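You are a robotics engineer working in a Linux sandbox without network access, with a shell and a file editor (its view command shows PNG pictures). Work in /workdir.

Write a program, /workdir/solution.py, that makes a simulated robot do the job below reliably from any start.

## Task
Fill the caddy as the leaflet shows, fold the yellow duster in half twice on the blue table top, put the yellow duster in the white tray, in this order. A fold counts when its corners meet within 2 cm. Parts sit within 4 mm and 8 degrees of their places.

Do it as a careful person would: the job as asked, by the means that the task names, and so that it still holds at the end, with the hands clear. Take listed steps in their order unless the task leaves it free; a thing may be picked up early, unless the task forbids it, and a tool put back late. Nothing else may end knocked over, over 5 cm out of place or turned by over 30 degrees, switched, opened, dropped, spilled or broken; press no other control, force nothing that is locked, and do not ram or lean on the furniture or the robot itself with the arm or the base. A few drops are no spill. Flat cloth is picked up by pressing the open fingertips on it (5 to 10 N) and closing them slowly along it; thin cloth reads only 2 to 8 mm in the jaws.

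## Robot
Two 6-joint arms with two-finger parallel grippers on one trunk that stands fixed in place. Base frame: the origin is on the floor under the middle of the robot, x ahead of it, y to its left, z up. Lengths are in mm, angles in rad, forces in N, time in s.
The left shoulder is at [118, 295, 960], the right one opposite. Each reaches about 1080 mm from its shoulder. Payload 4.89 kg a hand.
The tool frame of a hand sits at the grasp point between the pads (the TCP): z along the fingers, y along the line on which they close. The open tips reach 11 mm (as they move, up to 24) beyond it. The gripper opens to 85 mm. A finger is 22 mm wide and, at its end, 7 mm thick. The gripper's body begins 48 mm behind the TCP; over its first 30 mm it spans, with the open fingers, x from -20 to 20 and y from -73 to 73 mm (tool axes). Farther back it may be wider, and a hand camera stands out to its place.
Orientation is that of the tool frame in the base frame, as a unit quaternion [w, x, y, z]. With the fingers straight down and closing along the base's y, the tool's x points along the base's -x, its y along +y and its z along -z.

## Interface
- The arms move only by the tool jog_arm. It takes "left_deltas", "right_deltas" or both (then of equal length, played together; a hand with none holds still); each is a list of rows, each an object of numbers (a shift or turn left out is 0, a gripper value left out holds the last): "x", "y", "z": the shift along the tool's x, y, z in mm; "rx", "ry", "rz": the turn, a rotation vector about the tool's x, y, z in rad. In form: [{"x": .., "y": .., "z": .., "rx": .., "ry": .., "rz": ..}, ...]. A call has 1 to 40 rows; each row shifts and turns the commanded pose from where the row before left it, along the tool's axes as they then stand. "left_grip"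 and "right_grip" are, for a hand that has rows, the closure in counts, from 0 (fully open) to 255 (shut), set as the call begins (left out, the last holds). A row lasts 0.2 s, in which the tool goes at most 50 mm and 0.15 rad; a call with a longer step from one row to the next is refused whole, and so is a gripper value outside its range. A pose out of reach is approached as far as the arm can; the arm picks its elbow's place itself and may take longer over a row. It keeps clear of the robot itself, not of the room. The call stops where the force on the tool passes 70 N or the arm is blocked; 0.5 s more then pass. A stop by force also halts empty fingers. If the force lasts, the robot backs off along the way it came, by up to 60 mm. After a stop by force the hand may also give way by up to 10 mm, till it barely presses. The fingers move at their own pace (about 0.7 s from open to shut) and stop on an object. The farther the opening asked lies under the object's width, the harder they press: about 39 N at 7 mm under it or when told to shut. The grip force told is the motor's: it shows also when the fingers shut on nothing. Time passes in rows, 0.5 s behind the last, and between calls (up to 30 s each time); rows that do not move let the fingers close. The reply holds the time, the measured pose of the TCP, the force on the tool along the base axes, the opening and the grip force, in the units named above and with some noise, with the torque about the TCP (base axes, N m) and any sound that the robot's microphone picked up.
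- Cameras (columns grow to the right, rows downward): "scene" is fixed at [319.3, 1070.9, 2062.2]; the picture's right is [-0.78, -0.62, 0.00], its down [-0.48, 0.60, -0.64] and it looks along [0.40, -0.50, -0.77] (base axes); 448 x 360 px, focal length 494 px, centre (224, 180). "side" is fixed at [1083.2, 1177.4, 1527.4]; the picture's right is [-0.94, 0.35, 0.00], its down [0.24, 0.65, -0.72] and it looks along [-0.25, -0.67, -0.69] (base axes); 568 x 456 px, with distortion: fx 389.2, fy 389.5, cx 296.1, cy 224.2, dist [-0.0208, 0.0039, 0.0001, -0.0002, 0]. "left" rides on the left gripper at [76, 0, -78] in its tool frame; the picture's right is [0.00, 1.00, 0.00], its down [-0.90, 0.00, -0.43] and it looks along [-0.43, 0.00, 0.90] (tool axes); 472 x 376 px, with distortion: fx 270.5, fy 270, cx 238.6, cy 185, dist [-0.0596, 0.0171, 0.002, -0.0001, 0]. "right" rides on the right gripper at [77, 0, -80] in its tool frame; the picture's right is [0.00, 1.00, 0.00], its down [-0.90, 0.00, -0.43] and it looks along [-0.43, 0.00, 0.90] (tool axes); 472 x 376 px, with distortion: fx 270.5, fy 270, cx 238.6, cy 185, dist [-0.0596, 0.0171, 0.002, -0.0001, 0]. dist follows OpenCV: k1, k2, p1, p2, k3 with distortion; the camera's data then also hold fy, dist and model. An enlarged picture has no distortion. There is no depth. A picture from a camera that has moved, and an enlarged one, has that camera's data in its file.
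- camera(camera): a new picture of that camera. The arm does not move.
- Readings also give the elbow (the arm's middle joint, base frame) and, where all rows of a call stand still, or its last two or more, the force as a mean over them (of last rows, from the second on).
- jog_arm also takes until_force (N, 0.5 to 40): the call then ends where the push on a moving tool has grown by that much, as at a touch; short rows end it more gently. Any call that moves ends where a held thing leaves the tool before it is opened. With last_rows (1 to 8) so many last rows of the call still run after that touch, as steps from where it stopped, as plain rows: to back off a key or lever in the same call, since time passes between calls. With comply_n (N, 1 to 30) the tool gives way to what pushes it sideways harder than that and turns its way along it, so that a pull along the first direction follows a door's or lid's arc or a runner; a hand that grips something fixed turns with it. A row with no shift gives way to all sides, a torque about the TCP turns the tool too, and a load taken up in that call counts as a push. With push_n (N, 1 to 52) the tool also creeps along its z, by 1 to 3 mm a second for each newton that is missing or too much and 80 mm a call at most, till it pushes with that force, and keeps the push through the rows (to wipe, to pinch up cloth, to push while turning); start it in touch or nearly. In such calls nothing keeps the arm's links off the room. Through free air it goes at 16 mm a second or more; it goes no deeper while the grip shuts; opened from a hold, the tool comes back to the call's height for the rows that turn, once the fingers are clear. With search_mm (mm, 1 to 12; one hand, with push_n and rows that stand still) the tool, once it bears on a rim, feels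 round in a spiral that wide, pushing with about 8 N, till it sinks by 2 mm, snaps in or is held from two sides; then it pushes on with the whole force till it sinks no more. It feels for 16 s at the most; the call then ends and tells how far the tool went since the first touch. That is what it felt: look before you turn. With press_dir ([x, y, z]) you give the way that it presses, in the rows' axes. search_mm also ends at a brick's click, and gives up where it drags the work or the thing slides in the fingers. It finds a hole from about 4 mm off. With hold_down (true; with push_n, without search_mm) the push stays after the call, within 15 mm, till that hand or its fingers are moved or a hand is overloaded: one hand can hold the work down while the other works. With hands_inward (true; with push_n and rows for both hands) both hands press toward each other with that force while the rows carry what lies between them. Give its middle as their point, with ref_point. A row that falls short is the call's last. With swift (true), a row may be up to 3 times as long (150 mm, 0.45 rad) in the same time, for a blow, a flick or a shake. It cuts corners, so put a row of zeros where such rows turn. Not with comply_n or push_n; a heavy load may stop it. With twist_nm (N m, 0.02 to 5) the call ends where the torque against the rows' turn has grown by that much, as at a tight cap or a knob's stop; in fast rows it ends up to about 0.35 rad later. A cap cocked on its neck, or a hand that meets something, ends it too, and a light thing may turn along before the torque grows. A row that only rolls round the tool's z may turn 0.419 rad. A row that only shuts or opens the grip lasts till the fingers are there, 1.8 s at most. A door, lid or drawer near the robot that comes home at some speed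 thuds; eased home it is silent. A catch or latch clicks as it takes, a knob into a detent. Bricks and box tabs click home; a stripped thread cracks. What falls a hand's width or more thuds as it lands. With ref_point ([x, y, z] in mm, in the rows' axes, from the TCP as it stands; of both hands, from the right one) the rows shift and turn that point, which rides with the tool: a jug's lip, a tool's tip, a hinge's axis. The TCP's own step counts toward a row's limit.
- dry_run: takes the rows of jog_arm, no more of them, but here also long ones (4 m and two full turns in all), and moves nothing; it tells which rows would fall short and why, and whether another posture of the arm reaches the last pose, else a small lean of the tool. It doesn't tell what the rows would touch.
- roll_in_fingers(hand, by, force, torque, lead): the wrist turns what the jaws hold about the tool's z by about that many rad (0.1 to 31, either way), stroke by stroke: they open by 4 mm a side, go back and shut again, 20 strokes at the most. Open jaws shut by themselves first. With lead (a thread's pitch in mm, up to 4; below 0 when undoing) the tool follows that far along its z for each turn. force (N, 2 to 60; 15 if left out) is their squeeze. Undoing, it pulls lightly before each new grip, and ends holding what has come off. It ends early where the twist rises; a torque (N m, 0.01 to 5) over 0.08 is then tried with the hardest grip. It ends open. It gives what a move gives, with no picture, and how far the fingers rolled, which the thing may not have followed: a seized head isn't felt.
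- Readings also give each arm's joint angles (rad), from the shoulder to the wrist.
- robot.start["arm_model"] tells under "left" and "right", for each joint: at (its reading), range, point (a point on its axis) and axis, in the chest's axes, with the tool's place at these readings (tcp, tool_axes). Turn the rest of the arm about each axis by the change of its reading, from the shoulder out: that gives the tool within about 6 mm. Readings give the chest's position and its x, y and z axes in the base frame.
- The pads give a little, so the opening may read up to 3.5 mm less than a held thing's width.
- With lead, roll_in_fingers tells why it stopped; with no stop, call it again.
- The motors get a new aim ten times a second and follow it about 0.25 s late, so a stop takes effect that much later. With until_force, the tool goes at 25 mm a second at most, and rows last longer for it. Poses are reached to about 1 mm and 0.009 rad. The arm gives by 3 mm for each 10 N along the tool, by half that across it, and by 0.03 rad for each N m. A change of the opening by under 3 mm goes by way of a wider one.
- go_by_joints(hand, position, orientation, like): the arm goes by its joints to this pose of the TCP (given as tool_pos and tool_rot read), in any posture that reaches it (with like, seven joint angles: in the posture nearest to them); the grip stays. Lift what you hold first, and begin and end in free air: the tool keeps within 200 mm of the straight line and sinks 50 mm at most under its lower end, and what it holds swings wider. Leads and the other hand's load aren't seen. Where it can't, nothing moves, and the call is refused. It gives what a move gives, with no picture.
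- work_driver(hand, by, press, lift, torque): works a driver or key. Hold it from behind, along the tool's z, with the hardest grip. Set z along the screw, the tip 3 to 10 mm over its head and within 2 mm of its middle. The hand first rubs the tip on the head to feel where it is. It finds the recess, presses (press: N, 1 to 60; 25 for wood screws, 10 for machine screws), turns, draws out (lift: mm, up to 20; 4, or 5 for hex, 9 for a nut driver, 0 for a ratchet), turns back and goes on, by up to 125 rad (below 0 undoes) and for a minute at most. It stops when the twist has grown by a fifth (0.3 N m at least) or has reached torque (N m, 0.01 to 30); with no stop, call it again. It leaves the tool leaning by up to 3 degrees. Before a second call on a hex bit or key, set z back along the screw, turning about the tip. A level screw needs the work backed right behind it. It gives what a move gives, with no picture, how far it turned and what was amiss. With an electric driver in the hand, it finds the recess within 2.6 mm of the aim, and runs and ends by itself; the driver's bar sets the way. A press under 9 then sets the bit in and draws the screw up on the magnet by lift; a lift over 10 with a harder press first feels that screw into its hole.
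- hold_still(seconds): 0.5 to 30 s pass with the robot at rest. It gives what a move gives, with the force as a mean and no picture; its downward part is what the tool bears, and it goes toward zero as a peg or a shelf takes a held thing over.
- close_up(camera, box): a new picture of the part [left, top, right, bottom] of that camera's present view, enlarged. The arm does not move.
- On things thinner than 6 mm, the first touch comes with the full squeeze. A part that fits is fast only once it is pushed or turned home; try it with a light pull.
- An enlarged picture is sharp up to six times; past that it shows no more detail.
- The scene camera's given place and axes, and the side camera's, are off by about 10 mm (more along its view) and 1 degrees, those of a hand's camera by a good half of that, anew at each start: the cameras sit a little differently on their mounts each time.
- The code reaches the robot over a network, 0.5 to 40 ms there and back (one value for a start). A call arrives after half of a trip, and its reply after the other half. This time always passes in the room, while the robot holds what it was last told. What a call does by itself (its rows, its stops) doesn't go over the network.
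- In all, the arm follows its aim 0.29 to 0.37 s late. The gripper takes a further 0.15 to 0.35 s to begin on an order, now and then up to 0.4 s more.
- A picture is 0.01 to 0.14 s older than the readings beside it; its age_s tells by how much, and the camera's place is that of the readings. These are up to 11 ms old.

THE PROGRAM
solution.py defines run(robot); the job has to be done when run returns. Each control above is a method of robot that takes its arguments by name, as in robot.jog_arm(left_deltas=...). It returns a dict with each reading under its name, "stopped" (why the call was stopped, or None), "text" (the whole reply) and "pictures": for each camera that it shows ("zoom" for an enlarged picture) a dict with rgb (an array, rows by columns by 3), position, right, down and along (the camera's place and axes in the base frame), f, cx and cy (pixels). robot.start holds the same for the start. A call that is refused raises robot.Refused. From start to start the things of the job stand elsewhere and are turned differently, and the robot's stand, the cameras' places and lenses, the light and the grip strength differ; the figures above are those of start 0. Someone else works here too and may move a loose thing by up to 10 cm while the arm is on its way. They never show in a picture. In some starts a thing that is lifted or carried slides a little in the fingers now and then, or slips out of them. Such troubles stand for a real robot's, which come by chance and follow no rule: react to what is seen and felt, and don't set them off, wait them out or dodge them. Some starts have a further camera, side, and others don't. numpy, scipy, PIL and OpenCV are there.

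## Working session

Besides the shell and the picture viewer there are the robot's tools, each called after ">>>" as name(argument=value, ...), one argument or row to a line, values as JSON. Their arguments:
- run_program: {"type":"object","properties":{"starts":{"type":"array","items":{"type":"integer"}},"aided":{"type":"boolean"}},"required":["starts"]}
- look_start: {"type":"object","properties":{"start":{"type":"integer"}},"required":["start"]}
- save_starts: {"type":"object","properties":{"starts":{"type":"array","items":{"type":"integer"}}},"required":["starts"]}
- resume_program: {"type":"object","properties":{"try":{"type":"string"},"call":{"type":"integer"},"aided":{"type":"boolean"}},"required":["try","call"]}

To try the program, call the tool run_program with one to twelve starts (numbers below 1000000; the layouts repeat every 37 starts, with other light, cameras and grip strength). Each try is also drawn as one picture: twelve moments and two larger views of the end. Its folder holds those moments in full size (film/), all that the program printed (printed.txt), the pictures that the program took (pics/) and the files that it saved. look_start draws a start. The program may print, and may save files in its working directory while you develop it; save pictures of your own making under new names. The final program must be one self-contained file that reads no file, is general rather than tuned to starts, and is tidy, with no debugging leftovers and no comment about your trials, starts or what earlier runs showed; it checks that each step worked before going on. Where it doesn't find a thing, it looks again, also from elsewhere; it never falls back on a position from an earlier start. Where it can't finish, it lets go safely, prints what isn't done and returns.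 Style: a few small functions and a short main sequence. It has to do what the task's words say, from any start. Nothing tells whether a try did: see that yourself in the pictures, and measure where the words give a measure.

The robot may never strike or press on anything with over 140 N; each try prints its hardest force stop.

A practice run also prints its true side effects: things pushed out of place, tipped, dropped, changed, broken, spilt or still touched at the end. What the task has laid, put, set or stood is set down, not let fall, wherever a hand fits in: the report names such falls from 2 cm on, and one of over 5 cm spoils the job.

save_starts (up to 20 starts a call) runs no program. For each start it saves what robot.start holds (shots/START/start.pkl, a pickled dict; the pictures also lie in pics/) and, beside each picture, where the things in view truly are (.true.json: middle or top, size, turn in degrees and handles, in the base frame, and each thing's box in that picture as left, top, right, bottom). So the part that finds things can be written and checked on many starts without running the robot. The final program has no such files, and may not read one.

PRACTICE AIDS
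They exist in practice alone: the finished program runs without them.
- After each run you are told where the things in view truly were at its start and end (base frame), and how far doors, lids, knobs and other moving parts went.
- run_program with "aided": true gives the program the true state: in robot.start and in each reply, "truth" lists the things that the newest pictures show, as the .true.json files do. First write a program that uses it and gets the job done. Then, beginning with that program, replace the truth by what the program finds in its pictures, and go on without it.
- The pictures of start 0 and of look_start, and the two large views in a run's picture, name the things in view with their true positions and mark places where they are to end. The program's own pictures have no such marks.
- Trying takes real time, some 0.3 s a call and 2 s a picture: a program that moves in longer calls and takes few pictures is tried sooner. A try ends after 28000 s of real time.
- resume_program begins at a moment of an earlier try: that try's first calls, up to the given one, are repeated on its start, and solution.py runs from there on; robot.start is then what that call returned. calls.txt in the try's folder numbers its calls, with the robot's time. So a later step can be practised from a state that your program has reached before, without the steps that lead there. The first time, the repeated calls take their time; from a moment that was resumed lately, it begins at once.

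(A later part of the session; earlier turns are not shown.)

```bash
cd /workdir && cat src/00* src/10_geom.py src/20_arm.py src/30_view.py 2>/dev/null
```

```text
"""Fill the track care caddy, fold the yellow duster twice and lay it in the white tray.

Lengths are in mm. A pose is a 4 x 4 matrix; most helpers also take stacks of poses.
"""
from types import SimpleNamespace

import cv2
import numpy as np
from scipy import ndimage
from scipy.spatial import cKDTree
from scipy.spatial.transform import Rotation

X, Y, Z = np.eye(3)


class Trouble(Exception):
    """A step did not work out."""


# ---------------------------------------------------------------- geometry

def norm(v):
    return np.linalg.norm(v, axis=-1)


def unit(v):
    return np.asarray(v, float) / np.maximum(norm(v), 1e-9)[..., None]


def dot(a, b):
    return np.sum(a * b, axis=-1)


def pose(shift=(0, 0, 0), turn=(0, 0, 0)):
    """The pose with this position and this rotation vector."""
    shift, turn = np.broadcast_arrays(np.asarray(shift, float), np.asarray(turn, float))
    T = np.zeros(shift.shape[:-1] + (4, 4))
    T[..., :3, :3] = Rotation.from_rotvec(turn.reshape(-1, 3).copy()).as_matrix().reshape(shift.shape + (3,))
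    T[..., :3, 3], T[..., 3, 3] = shift, 1
    return T


def frame(origin, x, z):
    """The pose at origin with this z axis, and its x axis as near to x as can be."""
    origin, x, z = np.broadcast_arrays(origin, x, unit(z))
    y = unit(np.cross(z, x))
    T = pose(origin)
    T[..., :3, :3] = np.stack([np.cross(y, z), y, z], axis=-1)
    return T


def at(T):
    return T[..., :3, 3]


def axis(T, k):
    return T[..., :3, k]


def carry(T, points):
    """Points (n x 3) given in T, expressed in T's parent frame."""
    return np.asarray(points, float) @ np.swapaxes(T[..., :3, :3], -1, -2) + at(T)[..., None, :]


def local(T, points):
    """Points given in T's parent frame, expressed in T."""
    return (points - at(T)) @ T[:3, :3]


def shifted(T, by):
    return pose(by) @ T


def step_between(A, B):
    """Shift and rotation vector that take pose A to pose B, in A's axes."""
    D = np.linalg.inv(A) @ B
    return np.r_[at(D), Rotation.from_matrix(D[:3, :3]).as_rotvec()]


def heading(angle):
    return np.stack([np.cos(angle), np.sin(angle), 0 * angle], axis=-1)


def bearing(v):
    return np.arctan2(v[..., 1], v[..., 0])


def level(v):
    return unit(v * [1, 1, 0])


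def grid(*ranges):
    """All combinations of the ranges' values, one per row."""
    return np.stack(np.meshgrid(*ranges, indexing="ij"), axis=-1).reshape(-1, len(ranges)).astype(float)


# ---------------------------------------------------------------- arms

UPPER_ARM, FOREARM, WRIST_OFFSET, WRIST_LINK, TOOL_LENGTH = 425, 392, 134, 100, 242
REACH = 803
MOST_ROLL = 2.95
FULLY_OPEN = 85


def finger_tip(opening):
    """How far the fingers reach beyond the TCP."""
    return 24 - 13 * (opening / FULLY_OPEN) ** 2.7


def finger_points(opening):
    """Points on the skin of the two fingers and their links (2 x n x 3), in the tool frame."""
    tip, pad = finger_tip(opening), opening / 2
    cuts = np.array([(tip, pad, pad + 7, 11), (tip - 7, pad, pad + 13, 11), (tip - 37, pad, pad + 17, 11),
                     (tip - 47, 0.8 * pad + 2, pad + 31, 19), (-48, 0, 52 + 0.5 * pad, 20), (-90, 0, 63 + 0.2 * pad, 20)])
    cuts = np.concatenate([np.linspace(a, b, n) for a, b, n in zip(cuts, cuts[1:], (2, 5, 3, 4, 4))])
    across, along = np.array([(a, b) for a, b in grid([-1, -0.5, 0, 0.5, 1], [0, 0.33, 0.67, 1]) if abs(a) == 1 or b % 1 == 0]).T
    z, inner, outer, half = cuts.T[..., None]
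    finger = np.stack(np.broadcast_arrays(half * across, inner + along * (outer - inner), z), axis=-1).reshape(-1, 3)
    return np.array([finger, finger * [1, -1, 1]])


HAND_BODY = np.concatenate([
    grid(np.linspace(66, 98, 3), [-14, 0, 14], [-118, -100, -80]),
    grid([-54, -36, 40], [-17, 0, 17], [-124, -103, -82]),
    [np.r_[40 * heading(a)[:2], z] for a, z in grid(np.arange(12) * np.pi / 6, np.arange(-230, -90, 19))]])


class Arm:
    """One arm: its latest readings, its kinematics and its hand camera."""

    def __init__(self, robot, name, readings):
        self.robot, self.name, self.readings = robot, name, readings
        self.side = 1 if name == "left" else -1
        self.shoulder = np.array(robot.start["arm_model"][name]["point"][0]) + robot.start["chest position"]
        self.lens = lens = robot.start["pictures"][name]
        self.camera_in_tool = np.linalg.inv(self.pose) @ frame(lens["position"], lens["right"], lens["along"])
        self.mount_error, self.balance = np.eye(4), None

    @property
    def pose(self):
        return pose(self.readings[self.name + "_tool_pos"],
                    Rotation.from_quat(np.roll(self.readings[self.name + "_tool_rot"], -1)).as_rotvec())

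    @property
    def opening(self):
        return self.readings[self.name + "_grip_width"]

    @property
    def force(self):
        return np.array(self.readings[self.name + "_ft_force"])

    def wrist(self, tcp, z):
        """Normal of the arm's plane, direction of the last wrist link, and that link's inner end."""
        centre = tcp - TOOL_LENGTH * z - self.shoulder
        swing = bearing(centre) + self.side * np.arcsin(np.minimum(1, WRIST_OFFSET / norm(centre[..., :2])))
        normal = heading(swing + np.pi / 2)
        link = unit(np.cross(z, normal))
        return normal, link, centre - WRIST_LINK * link + self.side * WRIST_OFFSET * normal

    def roll(self, T):
        _, link, _ = self.wrist(at(T), axis(T, 2))
        return np.arctan2(dot(axis(T, 2), np.cross(link, axis(T, 0))), -dot(link, axis(T, 0)))

    def rolled(self, tcp, z, roll):
        """The tool pose with this position, finger direction and angle of the last joint."""
        _, link, _ = self.wrist(tcp, z)
        return frame(tcp, np.sin(roll)[..., None] * np.cross(z, link) - np.cos(roll)[..., None] * link, z)

    def reaches(self, T):
        normal, _, inner = self.wrist(at(T), axis(T, 2))
        outward = dot(inner, np.cross(normal, Z))
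        return (norm(inner) < REACH) & (outward > 120) & (np.abs(self.roll(T)) < MOST_ROLL)

    def links(self, T):
        """Centres of balls of about 50 mm radius that fill the wrist and the forearm."""
        normal, link, inner = self.wrist(at(T), axis(T, 2))
        span = np.minimum(norm(inner), UPPER_ARM + FOREARM - 1)[..., None]
        ahead = (UPPER_ARM ** 2 - FOREARM ** 2 + span ** 2) / (2 * span)
        elbow = ahead * unit(inner) + np.sqrt(UPPER_ARM ** 2 - ahead ** 2) * np.cross(unit(inner), normal)
        joint = inner - self.side * WRIST_OFFSET * normal
        balls = [joint + s * link for s in (0, 50, 100)] + [inner + self.side * s * normal for s in (-80, -35, 15)]
        balls += [inner + t * (elbow - inner) for t in np.linspace(0.12, 1, 8)]
        return np.stack(balls, axis=-2) + self.shoulder

    def between(self, A, B, count):
        """Poses from A to B on a straight line, with the last joint turning evenly within its range."""
        t = np.arange(1, count + 1) / count
        blend = lambda a, b: a + np.multiply.outer(t, b - a)
        return self.rolled(blend(at(A), at(B)), unit(blend(axis(A, 2), axis(B, 2))), blend(self.roll(A), self.roll(B)))

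    def rows_needed(self, A, B, speed):
        turn = abs(self.roll(B) - self.roll(A)) + norm(axis(B, 2) - axis(A, 2))
        return int(max(norm(at(B) - at(A)) / (0.2 * speed), turn / 0.11)) + 1

    def go(self, *path, **options):
        return move({self: path}, **options)

    def settle_at(self, T, **options):
        """Go to T and trim away what is left of the error."""
        for _ in range(4):
            self.go(T, **options)
            error = step_between(self.pose, T)
            if norm(error[:3]) < 0.35 and norm(error[3:]) < 0.004:
                break

    def grip(self, opening, **options):
        jog({self: [np.zeros(6)] * options.pop("rows", 1)}, opening=opening, **options)


def jog(rows, opening=None, **options):
    """Play rows of steps on one or both arms. True if the call ended at a touch that was asked for."""
    first = next(iter(rows))
    for start in range(0, len(rows[first]), 40):
        call = dict(options)
        for arm, steps in rows.items():
            call[arm.name + "_deltas"] = [dict(zip(("x", "y", "z", "rx", "ry", "rz"), map(float, step)))
                                          for step in steps[start:start + 40]]
            if opening is not None and start == 0:
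                call[arm.name + "_grip"] = int(np.clip(255 - 3 * opening, 0, 255))
        try:
            first.readings.update(first.robot.jog_arm(**call))
        except first.robot.Refused as refusal:
            raise Trouble(f"a move was refused: {refusal}")
        stop = first.readings["stopped"]
        if stop and "as much as was asked" not in stop:
            raise Trouble(f"a move {stop}")
        if stop:
            return True
    return False


def move(paths, speed=200, **options):
    """Take one or both arms through equally many poses, in step with each other."""
    trail = {arm: [arm.pose] for arm in paths}
    for goals in zip(*paths.values()):
        count = max(arm.rows_needed(trail[arm][-1], goal, speed) for arm, goal in zip(paths, goals))
        for arm, goal in zip(paths, goals):
            trail[arm] += list(arm.between(trail[arm][-1], goal, count))
    steps = {arm: np.array([step_between(A, B) for A, B in zip(poses, poses[1:])]) for arm, poses in trail.items()}
    splits = np.max([norm(s[:, 3:]) // 0.145 for s in steps.values()], axis=0).astype(int) + 1
    rows = {arm: list(np.repeat(s / splits[:, None], splits, axis=0)) for arm, s in steps.items()}
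    if "until_force" not in options:
        rows = {arm: r + [np.zeros(6)] for arm, r in rows.items()}
    return jog(rows, **options)


# ---------------------------------------------------------------- pictures

CAMERA_AT = np.array([76.5, 0, -79])
CLEAR_SIGHT = unit([-0.23, 0, 1])


TABLE_TINT = np.array([0.81, 1, 1.21])

# Ranges of hue in degrees, of saturation and of brightness
COLOURS = {
    "table": (195, 228, 0.17, 0.5, 35, 999), "wood": (27, 52, 0.25, 0.7, 70, 999), "yellow": (33, 64, 0.66, 1, 45, 999),
    "blue": (208, 245, 0.5, 1, 25, 999), "red": (-12, 12, 0.55, 1, 45, 999), "black": (-60, 300, 0, 1, 0, 52),
    "white": (-60, 300, 0, 0.2, 85, 999), "pink": (-55, -4, 0.28, 1, 40, 999), "orange": (6, 27, 0.5, 1, 40, 999),
    "brass": (26, 110, 0.12, 1, 15, 999), "bristle": (8, 65, 0.45, 1, 15, 999), "brown": (0, 34, 0.2, 1, 0, 999),
}


class View:
    """A picture without distortion, with the pose of its camera."""

    def __init__(self, picture, arm=None, in_the_way=()):
        rgb, self.f, self.centre = picture["rgb"], picture["f"], np.array([picture["cx"], picture["cy"]])
        if "dist" in picture:
            lens = lambda fy: np.array([[self.f, 0, self.centre[0]], [0, fy, self.centre[1]], [0, 0, 1]])
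            rgb = cv2.undistort(rgb, lens(picture["fy"]), np.array(picture["dist"], float), None, lens(self.f))
        self.rgb, self.size, self.arm = rgb.astype(np.float32), np.array(rgb.shape[1::-1]), arm
        self.told = frame(np.array(picture["position"]), np.array(picture["right"]), np.array(picture["along"]))
        self.clear, self.balance = np.ones(rgb.shape[:2], np.float32), None
        for ball in in_the_way:
            if local(self.camera, ball)[2] > 0:
                self.clear[self.outline(ball[None], 100 / self.pixel_size(ball))] = 0
        if arm:
            for finger in finger_points(arm.opening):
                for piece in (finger[:, 2] > -28, (finger[:, 2] < -20) & (finger[:, 2] > -45)):
                    self.clear[self.outline(carry(arm.pose, finger[piece]), self.f / 40)] = 0
        self.sort_colours()

    def sort_colours(self):
        """Take out the colour cast, as the blue table shows it, and mark the pixels of each colour."""
        rgb = cv2.GaussianBlur(self.rgb, (0, 0), 0.7)
        owner = self.arm or self
        if owner.balance is None:
            tints = rgb[(rgb[..., 1] > 60) & (self.clear > 0)]
            tints = tints[np.argsort(tints[:, 2] / (tints[:, 0] + 1))][int(0.92 * len(tints)):]
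            owner.balance = TABLE_TINT / np.median(tints / tints[:, 1:2], axis=0)
        hsv = cv2.cvtColor(rgb * owner.balance.astype(np.float32), cv2.COLOR_RGB2HSV)
        hsv[..., 0] = (hsv[..., 0] + 60) % 360 - 60
        self.shows = {name: cv2.inRange(hsv, np.float32(r[::2]), np.float32(r[1::2])) > 0 for name, r in COLOURS.items()}

    @property
    def camera(self):
        return self.told @ self.arm.mount_error if self.arm else self.told

    def project(self, points):
        lens = np.array([[self.f, 0, self.centre[0], 0], [0, self.f, self.centre[1], 0], [0, 0, 1, 0]])
        matrix = np.float32(lens @ np.linalg.inv(self.camera))
        p = matrix[:, :3] @ np.float32(points).reshape(-1, 3).T + matrix[:, 3:]
        return (p[:2] / np.maximum(p[2], 1e-3)).T.reshape(np.shape(points)[:-1] + (2,))

    def on_plane(self, pixels, height):
        """Where the pixels' rays meet the level plane at this height."""
        rays = np.insert((pixels - self.centre) / self.f, 2, 1, axis=-1) @ self.camera[:3, :3].T
        return at(self.camera) + rays * (height - at(self.camera)[2]) / rays[..., 2:]

    def pixel_size(self, point):
        return norm(point - at(self.camera)) / self.f

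    def outline(self, points, margin=0):
        """The pixels within the points' convex outline, grown by a margin in pixels."""
        mask = np.zeros(self.rgb.shape[:2], np.uint8)
        hull = cv2.convexHull(np.clip(self.project(points), -9999, 9999).round().astype(np.int32))
        cv2.fillConvexPoly(mask, hull, 1)
        return cv2.distanceTransform(1 - mask, cv2.DIST_L2, 3) <= margin


def sample(image, pixels):
    """The image's values at fractional pixels; zero outside of it."""
    flat = np.clip(pixels, -9, 9999).reshape(-1, 2).astype(np.float32)
    padded = np.resize(flat, (len(flat) // 1024 + 1, 1024, 2))
    values = cv2.remap(np.asarray(image, np.float32), padded, None, cv2.INTER_LINEAR)
    return values.reshape((-1,) + image.shape[2:])[:len(flat)].reshape(pixels.shape[:-1] + image.shape[2:])


def snap(arm, target=None, width=None):
    """A picture from the hand camera; with a target, enlarged to about this width round it."""
    arm.readings.update(arm.robot.hold_still(seconds=0.5))
    if target is None:
        return View(arm.robot.camera(camera=arm.name)["pictures"][arm.name], arm)
    lens = arm.lens
    camera = arm.pose @ arm.camera_in_tool @ arm.mount_error
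    p, size = local(camera, target), np.array(lens["rgb"].shape[1::-1])
    middle = np.array([lens["cx"], lens["cy"]]) + lens["f"] * p[:2] / p[2]
    half = size * np.clip(lens["f"] * width / p[2] / size[1], 1 / 6, 1) / 2
    middle = np.clip(middle, half, size - half)
    box = np.clip(np.r_[middle - half, middle + half], 0, np.r_[size, size])
    return View(arm.robot.close_up(camera=arm.name, box=box.tolist())["pictures"]["zoom"], arm)


def sight_pose(eye, target, yaw):
    """The tool pose that has the camera at eye and the target clear of the fingers in its picture."""
    upright = frame(np.zeros(3), -heading(np.float64(yaw)), -Z)
    now, wanted = upright[:3, :3] @ CLEAR_SIGHT, unit(target - eye)
    swing = unit(np.cross(now, wanted)) * np.arccos(np.clip(now @ wanted, -1, 1))
    return pose(eye, swing) @ upright @ pose(-CAMERA_AT)
```

```bash
cd /workdir && cat src/40_shapes.py src/50_room.py
```

```text
# ---------------------------------------------------------------- shapes and edge fitting

class Shape:
    """A round or square solid given by rings: height, half width along x (and y), colour of the wall above."""

    def __init__(self, *rings):
        self.round, self.ends_differ = len(rings[0]) == 3, len(rings) > 2
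        rings = [(rings[0][0], 0, rings[0][-1]), *rings, (rings[-1][0], 0, None)]
        self.rings = np.array([(ring[1], ring[-2], ring[0]) for ring in rings], float)
        self.half, self.height = self.rings[1, :2], self.rings[-1, 2]
        around = heading(np.arange(28) * np.pi / 14) if self.round else np.array([X + Y, Y - X, -X - Y, X - Y])
        low = self.rings[:, None] * (around + Z)
        low_next = np.roll(low, -1, axis=1)
        normals = unit(np.cross(low_next[1:] - low[:-1], low[1:] - low_next[:-1]))
        edges, faces = [], []
        for k, j in np.ndindex(normals.shape[:2]):
            a, b, c, d, colour = low[k, j], low_next[k, j], low[k + 1, j], low_next[k + 1, j], rings[k][-1]
            if k > 0 and colour != "bristle":
                edges += [(p, unit(b - a), normals[k, j], -normals[k, j]) for p in spaced(a, b, 3)]
            if a[2] < c[2] and colour != "bristle":
                other = normals[k, j - 1] if self.round else -normals[k, j]
                edges += [(p, unit(c - a), normals[k, j], other) for p in spaced(a, c, 3)]
            faces.append((a, b, c, d, normals[k, j], colour, norm(np.cross(d - a, c - b)) / 2))
        self.edge_table = [np.array(column) for column in zip(*edges)]
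        self.corners = low.reshape(-1, 3)
        a, b, c, d, normals, colours, areas = (np.array(column) for column in zip(*faces))
        spread, u, v = (np.outer([0.8192, 0.671, 0.5497], np.arange(2000)) % 1)[..., None]
        face = np.searchsorted(np.cumsum(areas), spread[:, 0] * areas.sum())
        self.skin = (1 - v) * (a[face] + u * (b - a)[face]) + v * (c[face] + u * (d - c)[face])
        self.normals, self.colours = normals[face], colours[face]

    def holds(self, p):
        """Whether the points lie inside."""
        half = [np.interp(p[..., 2], self.rings[:, 2], self.rings[:, k]) for k in (0, 1)]
        if self.round:
            return norm(p[..., :2]) < half[0] - 0.1
        return (np.abs(p[..., 0]) < half[0]) & (np.abs(p[..., 1]) < half[1])

    def edges(self, eye):
        """Points on the edges and outlines that show from eye, and the edges' directions."""
        points, tangents, one, other = self.edge_table
        sight = unit(eye - points)
        hidden = self.holds(points[:, None] + np.arange(1, 40, 2)[:, None] * sight[:, None]).any(axis=1)
        shows = (dot(one, sight) * dot(other, sight) < 0) & ~hidden
        return points[shows], tangents[shows]


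def spaced(a, b, spacing):
    """Evenly spaced points between a and b."""
    count = max(1, round(norm(b - a) / spacing))
    return a + np.outer((np.arange(count) + 0.5) / count, b - a)


def edge_gaps(view, points, tangents, reach):
    """For points on edges: the direction across the edge, the way to the picture's edge, and its strength."""
    across = unit(np.cross(points - at(view.camera), tangents))
    steps, spacing = np.linspace(-reach, reach, 33, retstep=True)
    pixels = view.project(points[:, None] + steps[:, None] * across[:, None])
    blur = max(0.7 * view.pixel_size(points.mean(axis=0)) / spacing, 0.8)
    slope = blur * norm(ndimage.gaussian_filter1d(sample(view.rgb, pixels), blur, axis=1, order=1, mode="nearest"))
    peak = np.argmax((slope * np.exp(-0.5 * (steps / reach) ** 2))[:, 1:-1], axis=1) + 1
    a, b, c = (slope[np.arange(len(points)), peak + k] for k in (-1, 0, 1))
    gaps = steps[peak] + spacing * np.clip(0.5 * (a - c) / np.minimum(a - 2 * b + c, -1e-6), -1, 1)
    strength = np.where((b >= a) & (b >= c), b ** 2 / (b ** 2 + 3 ** 2), 0)
    return across, gaps, strength, sample(view.clear, pixels).min(axis=1) > 0.9


def fit_edges(shape, T, views, reaches, freedom, axes=np.eye(3), calibrate=False, above=0):
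    """Move pose T till the shape's edges lie on the pictures' edges; returns it and the share of edges found.

    freedom scales the shifts and turns along the axes that T may take. With calibrate, the camera's mount is
    fitted too. Edges count only above the given height.
    """
    scale = np.r_[freedom, calibrate * np.array([8, 8, 8, 0.02, 0.02, 0.02])]
    for reach in reaches:
        rows = []
        for view in views:
            C = view.camera
            points, tangents = shape.edges(local(T, at(C)))
            points = carry(T, points)
            across, gaps, strength, seen = edge_gaps(view, points, tangents @ T[:3, :3].T, reach)
            rows.append(np.c_[across @ axes, np.cross(points - at(T), across) @ axes, -across @ C[:3, :3],
                              np.cross(across, points - at(C)) @ C[:3, :3], gaps, strength][seen & (points[:, 2] > above)])
        rows = np.concatenate(rows)
        slopes, gaps, strength, step = rows[:, :12] * scale, rows[:, 12], rows[:, 13], np.zeros(12)
        for softness in (0.5, 0.35, 0.25, 0.25):
            weights = strength / (1 + ((gaps - slopes @ step) / (softness * reach)) ** 2) ** 2
            step = np.linalg.solve((slopes.T * weights) @ slopes + np.eye(12), slopes.T @ (weights * gaps))
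        found = strength * np.exp(-0.5 * ((gaps - slopes @ step) / 0.5) ** 2)
        step *= scale
        T = pose(at(T) + axes @ step[:3], axes @ step[3:6]) @ shifted(T, -at(T))
        if calibrate:
            views[0].arm.mount_error = views[0].arm.mount_error @ pose(step[6:9], step[9:])
    return T, found.sum() / max(len(found), 30)


class Caddy:
    """The rims of the caddy's holes, about the middle of its top; x points from its front to its back."""

    half, height, depth = np.array([56, 98]), 22, 16

    def __init__(self):
        points, outward = [], []
        for part in PARTS:
            half = part.shape.half + PLAY
            if part.shape.round:
                normals = heading(np.arange(32) * np.pi / 16)
                rim = normals * half[0]
            else:
                normals = np.repeat([X, Y, -X, -Y], 8, axis=0)
                rim = (normals + np.tile(np.linspace(-0.8, 0.8, 8), 4)[:, None] * np.cross(Z, normals)) * np.r_[half, 0]
            points.append(rim + np.r_[part.hole, 0])
            outward.append(normals)
        self.points, self.outward = np.concatenate(points), np.concatenate(outward)

    def edges(self, eye):
        return self.points, np.cross(Z, self.outward)


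class Part:
    def __init__(self, name, hole, *rings):
        self.name, self.hole, self.shape = name, np.array(hole), Shape(*rings)
        self.pose, self.placed, self.false_leads = None, False, []


PLAY = 0.75
PARTS = [
    Part("oil bottle", (26.1, 8.1), (0, 12.5, "yellow"), (26.3, 12.7, "white"), (45, 12.7, "yellow"),
         (52.3, 6.8, "red"), (62.2, 6.8, "red"), (64, 2.4, "red"), (78.2, 1.2, "red")),
    Part("cleaner bottle", (26.1, 66.35), (0, 17, "blue"), (39.8, 17, "white"), (51.5, 17, "blue"),
         (68, 9.4, "white"), (78, 9.4, "white")),
    Part("wheel gauge", (26.1, -76.25), (0, 10.9, 7.1, "brass"), (34, 10.9, 7.1, "brass")),
    Part("graphite tube", (26.1, -34.05), (0, 9.5, "black"), (38, 9.7, "white"), (56.8, 9.7, "black"),
         (64.6, 5.3, "black"), (74, 5.3, "black"), (76, 2.4, "black"), (90, 1.2, "black")),
    Part("grease pot", (-27.1, 66.4), (0, 19, "white"), (24, 19, "white"), (24.1, 20, "white"), (33.7, 20, "white")),
    Part("wheel brush", (-27.1, -64.15), (0, 8, 20, "orange"), (26.1, 8, 20, "orange"), (26.1, 5.5, 17.5, "bristle"),
         (36, 5.5, 17.5, "bristle")),
    Part("abrasive block", (-27.1, 4.1), (0, 10, 25, "pink"), (32, 10, 25, "pink")),
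]
CADDY = Caddy()


# ---------------------------------------------------------------- the table and the big things on it

TABLE_HEIGHT = 740
TABLE_HALF, BOARD_HALF, TRAY_HALF = np.array([305, 595]), np.array([150, 110]), np.array([110, 110])
BOARD_HEIGHT, TRAY_HEIGHT = 9, 22


class Chart:
    """Square cells on a level rectangle round a pose."""

    def __init__(self, T, half, cell):
        self.pose, self.cell, self.count = T, cell, np.ceil(np.divide(half, cell)).astype(int)
        self.shape = tuple(2 * self.count + 1)
        self.own = grid(*(cell * np.arange(-n, n + 1) for n in self.count), [0]).reshape(self.shape + (3,))
        self.points = carry(T, self.own)

    def read(self, image, points):
        return sample(image, (local(self.pose, points)[..., :2] / self.cell + self.count)[..., ::-1])

    def share(self, views, image_of):
        """For each cell, the mean of the views' images there, and the number of views that see it."""
        total = seen = 0
        for view in views:
            pixels = view.project(self.points)
            total, seen = total + sample(image_of(view) * view.clear, pixels), seen + sample(view.clear, pixels)
        return total / np.maximum(seen, 0.01), seen

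    def best_match(self, evidence, pattern, radius, yaws):
        """The pose at which a pattern, a function of points in its own frame, agrees best with the evidence."""
        patch = Chart(np.eye(4), (radius, radius), self.cell).own
        found = []
        for yaw in yaws:
            kernel = pattern(local(pose(turn=yaw * Z), patch)).astype(np.float32)
            match = cv2.filter2D(np.float32(evidence), -1, kernel / np.abs(kernel).sum(), borderType=cv2.BORDER_CONSTANT)
            found.append((match.max(), yaw, np.unravel_index(match.argmax(), match.shape)))
        quality, yaw, cell = max(found)
        return self.pose @ pose(self.own[cell], yaw * Z), quality


def outside(points, half):
    """How far points lie outside of a rectangle round the origin; negative inside."""
    return np.max(np.abs(points[..., :2]) - half, axis=-1)


def find_rectangle(views, colour, half, chart):
    """The pose of a rectangle of this colour on the chart, and how well it matches."""
    def pattern(points):
        distance = outside(points, half) / chart.cell
        return np.interp(distance, (-0.5, 0.5, 4, 5), (1, -0.5, -0.5, 0))

    share, _ = chart.share(views, lambda view: view.shows[colour])
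    return chart.best_match(share, pattern, norm(half) + 5 * chart.cell, np.radians(np.arange(-90, 90, 2)))


def locate(views, colour, half, chart):
    """The pose of a level rectangle of this colour, fitted to its edges."""
    T, match = find_rectangle(views, colour, half, chart)
    if match < 0.2:
        raise Trouble(f"no {colour} rectangle was found")
    outline = Shape((0, *half, colour), (0.01, *half, colour))
    return fit_edges(outline, facing_away(T), views, (20, 20, 12, 6, 3), (9, 9, 0, 0, 0, 0.03))[0]


def facing_away(T):
    """The same level rectangle, with its x axis pointing away from the robot."""
    return T if axis(T, 0) @ at(T) > 0 else T @ pose(turn=np.pi * Z)


def blobs(mask):
    """The mask's connected pieces, largest first."""
    labels, _ = ndimage.label(mask)
    return (labels == k + 1 for k in np.argsort(-np.bincount(labels.ravel())[1:]))


def box(T, half, depth):
    """The corners of a box whose top is centred on T."""
    return carry(T, grid([-half[0], half[0]], [-half[1], half[1]], [0, -depth]))


def depth_in(mask):
    """For each cell of the mask, the distance in cells to the nearest cell outside of it."""
    return cv2.distanceTransform(np.uint8(mask), cv2.DIST_L2, 5)


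def wide_pieces(mask, radius):
    """What is wider than twice the radius in the mask, with its corners."""
    core = depth_in(mask) > radius
    return ndimage.binary_propagation(core, mask=mask & (depth_in(~core) < 3 * radius))


def duster_pixels(view):
    yellow = ndimage.binary_fill_holes(view.shows["yellow"] & (view.clear > 0))
    return wide_pieces(yellow, 22 / view.pixel_size(view.on_plane(view.centre, TABLE_HEIGHT)))


def find_caddy(view, table):
    """The pose of the caddy's top, told by its dark holes, and how well they match."""
    rims = cKDTree(CADDY.points)

    def pattern(points):
        distance, k = rims.query(points)
        return np.clip(dot(points - CADDY.points[k], CADDY.outward[k]) / 2, -1, 1) * (distance < 7)

    chart = Chart(shifted(table, (BOARD_HEIGHT + CADDY.height) * Z), TABLE_HALF, 2)
    red, _ = chart.share([view], lambda view: view.rgb[..., 0])
    warm, _ = chart.share([view], lambda view: view.shows["wood"] | view.shows["orange"])
    contrast = (red - ndimage.gaussian_filter(red, 6)) * (ndimage.uniform_filter(warm, 9) > 0.6)
    return chart.best_match(contrast, pattern, 110, np.radians(np.arange(-180, 180, 4)))


class Room:
    """Where the table and the big things on it are."""

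    def __init__(self, table):
        self.table, self.chart, self.fine = table, Chart(table, TABLE_HALF + 100, 4), Chart(table, TABLE_HALF + 100, 1.2)
        self.board = self.caddy = self.tray = None
        self.clutter = self.duster = np.zeros(self.chart.shape, bool)

    def on(self, points, *things):
        """Whether the points lie over one of these things."""
        halves = {"table": TABLE_HALF, "board": BOARD_HALF, "caddy": CADDY.half, "tray": TRAY_HALF}
        return np.any([outside(local(getattr(self, name), points), halves[name]) < 0 for name in things], axis=0)

    def ground(self, points):
        """The height of the table, the board or the caddy under the points."""
        heights = np.full(points.shape[:-1], at(self.table)[2])
        for name in ("board", "caddy"):
            heights[self.on(points, name)] = at(getattr(self, name))[2]
        return heights

    def map_duster(self, views):
        share, seen = self.chart.share(views, duster_pixels)
        self.duster = np.where(seen > 0.5, share > 0.6, self.duster) & self.on(self.chart.points, "table")

    def map_clutter(self, views):
        """Mark all else that hides the table top; the wall behind counts too."""
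        points = self.chart.points
        hidden = self.chart.share(views, lambda view: view.shows["table"])[0] < 0.3
        hidden &= self.on(points, "table") | (self.chart.own[..., 0] > 0)
        known = ndimage.binary_dilation(self.on(points, "board", "tray") | self.duster, iterations=4)
        self.clutter = wide_pieces(hidden & ~known, 35 / self.chart.cell)

    def weigh(self, view):
        """Note for each colour how much each pixel speaks for a part of that colour."""
        seen = view.on_plane(grid(*map(np.arange, view.size)).reshape(*view.size, 2).swapaxes(0, 1), at(self.table)[2])
        caddy = view.outline(box(self.caddy, CADDY.half, CADDY.height), 2)
        wood = view.shows["wood"] & (caddy | view.outline(box(self.board, BOARD_HALF, BOARD_HEIGHT), 2))
        free = (view.clear > 0) & ~(caddy & view.shows["brown"])
        bare = free & self.on(seen, "table") & (self.chart.read(self.clutter | self.duster, seen) == 0)
        bare &= ~view.outline(box(self.tray, TRAY_HALF, TRAY_HEIGHT), 3)
        bare &= ~ndimage.binary_dilation(duster_pixels(view), iterations=2)
        against = np.where(view.shows["table"], -1, np.where(wood, -0.5, -0.2)) * bare
        view.evidence = {colour: np.float32(np.where(shows & ~wood, free if colour in ("pink", "blue") else bare, against))
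                         for colour, shows in view.shows.items()}
```

```bash
cd /workdir && cat src/60_parts.py src/70_plan.py
```

```text
# ---------------------------------------------------------------- finding the parts

RESTING = pose(turn=np.pi / 2 * np.array([0 * Z, Y, 2 * X, X]))
ANY_WAY, FLAT = (4, 4, 4, 0.15, 0.15, 0.15), (4, 4, 4, 0, 0, 0.15)
PLAINEST_FIRST = ("blue", "pink", "yellow", "black", "orange", "white", "brass")
DICE = np.random.default_rng(0)


def agreement(shape, poses, views, count=300):
    """For each pose, how much the pictures' colours speak for the shape being there; about 1 at best."""
    points, total = np.float32(carry(poses, shape.skin[:count])), 0
    for view in views:
        sight = np.einsum("nij,ni->nj", poses[:, :3, :3], unit(at(view.camera) - at(poses)))
        facing, pixels = np.maximum(sight @ shape.normals[:count].T, 0), view.project(points)
        for colour in set(shape.colours):
            own = shape.colours[:count] == colour
            total = total + dot(facing[:, own], sample(view.evidence[colour], pixels[:, own]))
    return total * 4 / count / len(views)


def laid_down(room, shape, middles, turns):
    """Poses of the shape with these middles and turns that touch the ground, and how far their low sides gape."""
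    poses = pose(middles) @ turns @ pose(-Z * shape.height / 2)
    points = carry(poses, np.r_[shape.corners[::4 if shape.round else 1], shape.skin[:40]])
    gaps = np.sort(points[..., 2] - room.ground(points), axis=1)
    poses[:, 2, 3] -= gaps[:, 0]
    return poses, gaps[:, 7] - gaps[:, 0]


def likely_poses(room, shape, views, spots):
    """For each way of lying or standing, the pose near one of the spots that the colours speak for most."""
    for rest in RESTING[:3 if shape.round else 4]:
        middles, count = spots[DICE.integers(len(spots), size=1200)], 40
        turns = pose(turn=DICE.uniform(-np.pi, np.pi, (len(middles), 1)) * Z) @ rest
        for spread in (1, 0.7, 0.5, 0.3, 0.15, 0):
            poses, gapes = laid_down(room, shape, middles, turns)
            scores = agreement(shape, poses, views, count) - 0.01 * gapes
            best = np.argsort(-scores)[np.arange(200) % int(4 + 26 * spread)]
            jitter = spread * DICE.normal(size=(len(best), 6)) * (np.arange(len(best)) >= 30)[:, None]
            middles = middles[best] + 6 * jitter[:, :3]
            turns, count = pose(turn=jitter[:, 3:] * [0.15, 0.15, 0.4]) @ turns[best], 150
        yield poses[scores.argmax()]


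def squared(shape, T):
    """The nearest pose in which the shape stands or lies flat, about the same middle."""
    up = T[2, :3].copy()
    flat = up * [1, 1, 0] if shape.round and abs(up[2]) < 0.7 else up * (np.abs(up) == np.abs(up).max())
    return T @ pose(Z * shape.height / 2, np.cross(unit(flat), up)) @ pose(-Z * shape.height / 2)


def fitted(room, shape, T, views, flat=False):
    """The pose fitted to the edges, after a score for it and the share of edges found."""
    T, edges = fit_edges(shape, squared(shape, T) if flat else T, views, (6, 4, 3, 2, 1.5), FLAT if flat else ANY_WAY)
    points = carry(T, np.r_[shape.corners, shape.skin[:200]])
    afloat = np.min(points[:, 2] - room.ground(points))
    likely = (0.6 + 0.4 * np.exp(-(afloat / 4) ** 2)) * (0.85 if shape.ends_differ and T[2, 2] < -0.5 else 1)
    return likely * (1.07 if flat else 1) * edges * max(agreement(shape, T[None], views)[0], 0) ** 0.2, edges, T


def best_fit(room, shape, views, poses, retries):
    """The best fit of the shape from these poses, and from shaken and reversed copies of the best so far."""
    best = max((fitted(room, shape, T, views, flat) for T in poses for flat in (False, True)), key=lambda fit: fit[0])
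    for k in range(retries):
        turn = pose(turn=DICE.normal(size=3) * 0.15) @ shifted(best[2], -at(best[2])) @ pose(turn=np.pi * X * (k % 5 == 0))
        middle = carry(best[2], [Z * shape.height / 2]) + DICE.normal(size=3) * 2.5
        fit = fitted(room, shape, laid_down(room, shape, middle, turn)[0][0], views, k % 2)
        best = max(best, fit, key=lambda fit: fit[0])
    return best


def search(room, part, views, chart):
    """Fits of the part at the spots of the chart that show its colour most, best first."""
    share, seen = chart.share(views, lambda view: view.evidence[part.shape.colours[0]])
    share = ndimage.gaussian_filter(np.maximum(share, 0) * np.minimum(seen, 2), 5 / chart.cell)
    share[room.chart.read(room.clutter, chart.points) > 0] = 0
    for lead in part.false_leads:
        share[norm(chart.points - lead) < 25] = 0
    fits = []
    while len(fits) < 3 and share.max() > 0.2:
        peak = chart.points[np.unravel_index(share.argmax(), share.shape)]
        distance = norm(chart.points - peak)
        seeing = [view for view in views if sample(view.clear, view.project(peak[None]))[0] > 0] or views
        poses = likely_poses(room, part.shape, seeing, chart.points[distance < 10 + part.shape.height / 3])
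        fits.append(best_fit(room, part.shape, seeing, poses, 2))
        share[distance < 45] = 0
    return sorted(fits, key=lambda fit: -fit[0])


def middle_of(part):
    return carry(part.pose, [Z * part.shape.height / 2])[0]


def explain(view, part):
    """Let the part's pixels no longer speak for or against other parts."""
    pixels = view.outline(carry(part.pose, part.shape.corners), 1)
    for image in view.evidence.values():
        image[pixels] = 0


# ---------------------------------------------------------------- keeping clear, and choosing a grasp

HOVER = 70

# Room beside the part for each finger, room to keep round the fingers, and the cost of making do with that
BERTHS = ((8, 6, 0), (5.5, 3.5, 1.5), (13, 3.5, 2), (4, 2, 4))


class Skyline:
    """How high the table is built up at each spot, with these parts on it."""

    def __init__(self, room, parts):
        self.chart, self.base, self.grown = room.fine, at(room.table)[2], {}
        piles = [np.minimum(2.5 * room.chart.cell * depth_in(mask) + foot * mask, top)
                 for mask, foot, top in ((room.clutter, 20, 290), (room.duster, 5, 65))]
        points = self.chart.points
        self.heights = np.float32(np.max([room.chart.read(np.maximum(*piles), points), room.ground(points) - self.base,
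                                          TRAY_HEIGHT * room.on(points, "tray")], axis=0))
        for part in parts:
            if part.pose is not None:
                self.add(part.shape, part.pose)

    def add(self, shape, T):
        points = carry(T, np.r_[shape.skin, shape.edge_table[0]])
        cells = np.round(local(self.chart.pose, points)[:, :2] / self.chart.cell + self.chart.count).astype(int)
        np.maximum.at(self.heights, tuple(np.clip(cells, 0, 2 * self.chart.count).T), points[:, 2] - self.base)

    def top(self, points, margin):
        """The height of the highest thing within the margin round each point."""
        if margin not in self.grown:
            size = 2 * round(margin / self.chart.cell) + 1
            kind = cv2.MORPH_ELLIPSE if margin < 20 else cv2.MORPH_RECT
            self.grown[margin] = cv2.dilate(self.heights, cv2.getStructuringElement(kind, (size, size)))
        return self.base + self.chart.read(self.grown[margin], points)

    def gap(self, points, margin):
        return np.min(points[..., 2] - self.top(points, margin), axis=-1)

    def hand_gap(self, arm, poses, opening, margin):
        """For each pose, how far the arm could sink before it touches something."""
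        return np.min([self.gap(carry(poses, finger_points(opening).reshape(-1, 3)), margin),
                       self.gap(carry(poses, HAND_BODY), 14) - 6, self.gap(arm.links(poses), 50) - 55], axis=0)


def travel(arm, sky, goal, load=None, opening=None, speed=200):
    """Go up as far as is needed to pass over everything, then across, then down to the goal."""
    start = arm.pose
    lowest = max(at(start)[2], at(goal)[2], 0 if load is not None else sky.base + 135)
    for height in lowest + np.arange(0, 300, 12):
        up, over = (shifted(T, (height - at(T)[2]) * Z) for T in (start, goal))
        path = np.r_[[up], arm.between(up, over, 40)]
        gap = sky.hand_gap(arm, path, max(arm.opening, opening or 0), 12).min()
        if gap > 12 and (load is None or sky.gap(carry(path, load), 12).min() > 12):
            return arm.go(up, over, goal, speed=speed, opening=opening)
    raise Trouble("there is no free way")


def symmetries(shape):
    """The poses that lay the shape on itself."""
    turns = pose(turn=np.outer(np.arange(0, 6.2, np.pi / (12 if shape.round else 1)), Z))
    return turns if shape.ends_differ else np.r_[turns, turns @ pose(shape.height * Z, np.pi * X)]


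def grasps(shape):
    """For each pair of sides: the width, tool poses in the shape's frame that hold it there, and their costs."""
    widest = shape.rings[:, :2].max(axis=0)
    top = shape.rings[shape.rings[:, 0] > 0.9 * widest[0], 2].max()
    pad = grid(np.linspace(-10, 10, 7), [0], -np.arange(1.5, 35, 3))
    for side in range(1 if shape.round else 2):
        width, span, along = 2 * widest[1 - side], 3.3 if shape.round else widest[side], (X, Y)[side]
        offsets = np.arange(-4, 5) * (max(span, 10) / 4)
        pitch, offset, height = grid(np.arange(-12, 12) * np.pi / 12, offsets, np.arange(top, 0, -1.5 - top / 25)).T[..., None]
        fingers = np.sin(pitch) * along - np.cos(pitch) * Z
        tips = frame(offset * along + height * Z, np.cross(np.cross(Z, along), fingers), fingers)
        touch = carry(tips, pad)
        touching = (np.abs(touch @ along) < span) & (touch[..., 2] > 0) & (touch[..., 2] < top)
        count = np.maximum(touching.sum(axis=1), 1)
        centre = np.sum(touch * touching[..., None], axis=1) / count[:, None]
        lopsided = np.abs(touching @ pad[:, 0]) / count + np.abs(centre @ along) / 2
        costs = (8 if shape.round else 20) / count + 0.12 * lopsided + 0.02 * np.abs(centre[:, 2] - top / 2)
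        yield width, (tips @ pose(-finger_tip(width) * Z))[count > 4], costs[count > 4]


def posture_costs(arm, sky, poses, width):
    """What it costs the arm to take these poses; infinite where it plainly cannot."""
    costs = np.full(poses.shape[:-2], np.inf)
    steep = poses[..., 2, 2] < -0.48
    T = poses[steep]
    tips = grid([-11, 11], [-width / 2 - 9, width / 2 + 9], [finger_tip(width)])
    can = arm.reaches(T) & arm.reaches(shifted(T, HOVER * Z)) & (sky.gap(carry(T, tips), 0) > 1)
    costs[steep] = np.where(can, 3 * np.arccos(np.minimum(-T[:, 2, 2], 1)) ** 1.5 + 0.25 * np.abs(arm.roll(T)), np.inf)
    return costs


def berth_costs(arm, sky, poses, costs, width):
    """The costs with that of a tight spot added, and how wide to open the hand at each pose."""
    untried, openings, extra = np.isfinite(costs), np.zeros(costs.shape), np.full(costs.shape, np.inf)
    for room_for_finger, margin, cost in BERTHS:
        opening, fits = width + 2 * room_for_finger, untried.copy()
        fits[untried] = sky.hand_gap(arm, poses[untried], opening, margin) > 1.5
        extra[fits], openings[fits], untried = cost, opening, untried & ~fits
    return costs + extra, openings


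def plan_transfer(arm, room, part, goal):
    """The best way to take the part from where it is to the goal in one grasp, or None."""
    start = frame(at(part.pose), Z, axis(part.pose, 2)) if part.shape.round and part.pose[2, 2] < 0.98 else part.pose
    ends, skies, best = [T @ symmetries(part.shape) for T in (start, goal)], [], None
    for T in (start, goal):
        skies.append(Skyline(room, [other for other in PARTS if other is not part]))
        skies[-1].add(part.shape, T)
    for width, holds, costs in grasps(part.shape):
        postures = [posture_costs(arm, sky, end[:, None] @ holds, width) for sky, end in zip(skies, ends)]
        least = costs + postures[0].min(axis=0) + postures[1].min(axis=0)
        for batch in np.array_split(np.argsort(least), len(least) // 15):
            if least[batch[0]] >= (best.cost - 0.5 if best else np.inf):
                break
            (picking, pick_openings), (placing, place_openings) = (
                berth_costs(arm, sky, end[:, None] @ holds[batch], posture[:, batch], width)
                for sky, end, posture in zip(skies, ends, postures))
            total = costs[batch] + picking.min(axis=0) + placing.min(axis=0)
            k = total.argmin()
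            i, j = picking[:, k].argmin(), placing[:, k].argmin()
            if total[k] < (best.cost if best else np.inf):
                best = SimpleNamespace(cost=total[k], width=width, hold=holds[batch[k]], start=ends[0][i], goal=ends[1][j],
                                       pick_opening=pick_openings[i, k], place_opening=place_openings[j, k])
    return best


def free_spots(room, part):
    """Bare, flat spots well away from everything else, the nearest to the part first."""
    sky = Skyline(room, [other for other in PARTS if other is not part])
    spots = Chart(room.table, TABLE_HALF - 70, 15).points.reshape(-1, 3)
    spots[:, 2] = room.ground(spots)
    rim = np.abs(outside(local(room.board, spots), BOARD_HALF))
    spots = spots[(sky.top(spots, 50) < spots[:, 2] + 10) & (rim > 40) & ~room.on(spots, "caddy")]
    return spots[np.argsort(norm(spots - at(part.pose)))]
```

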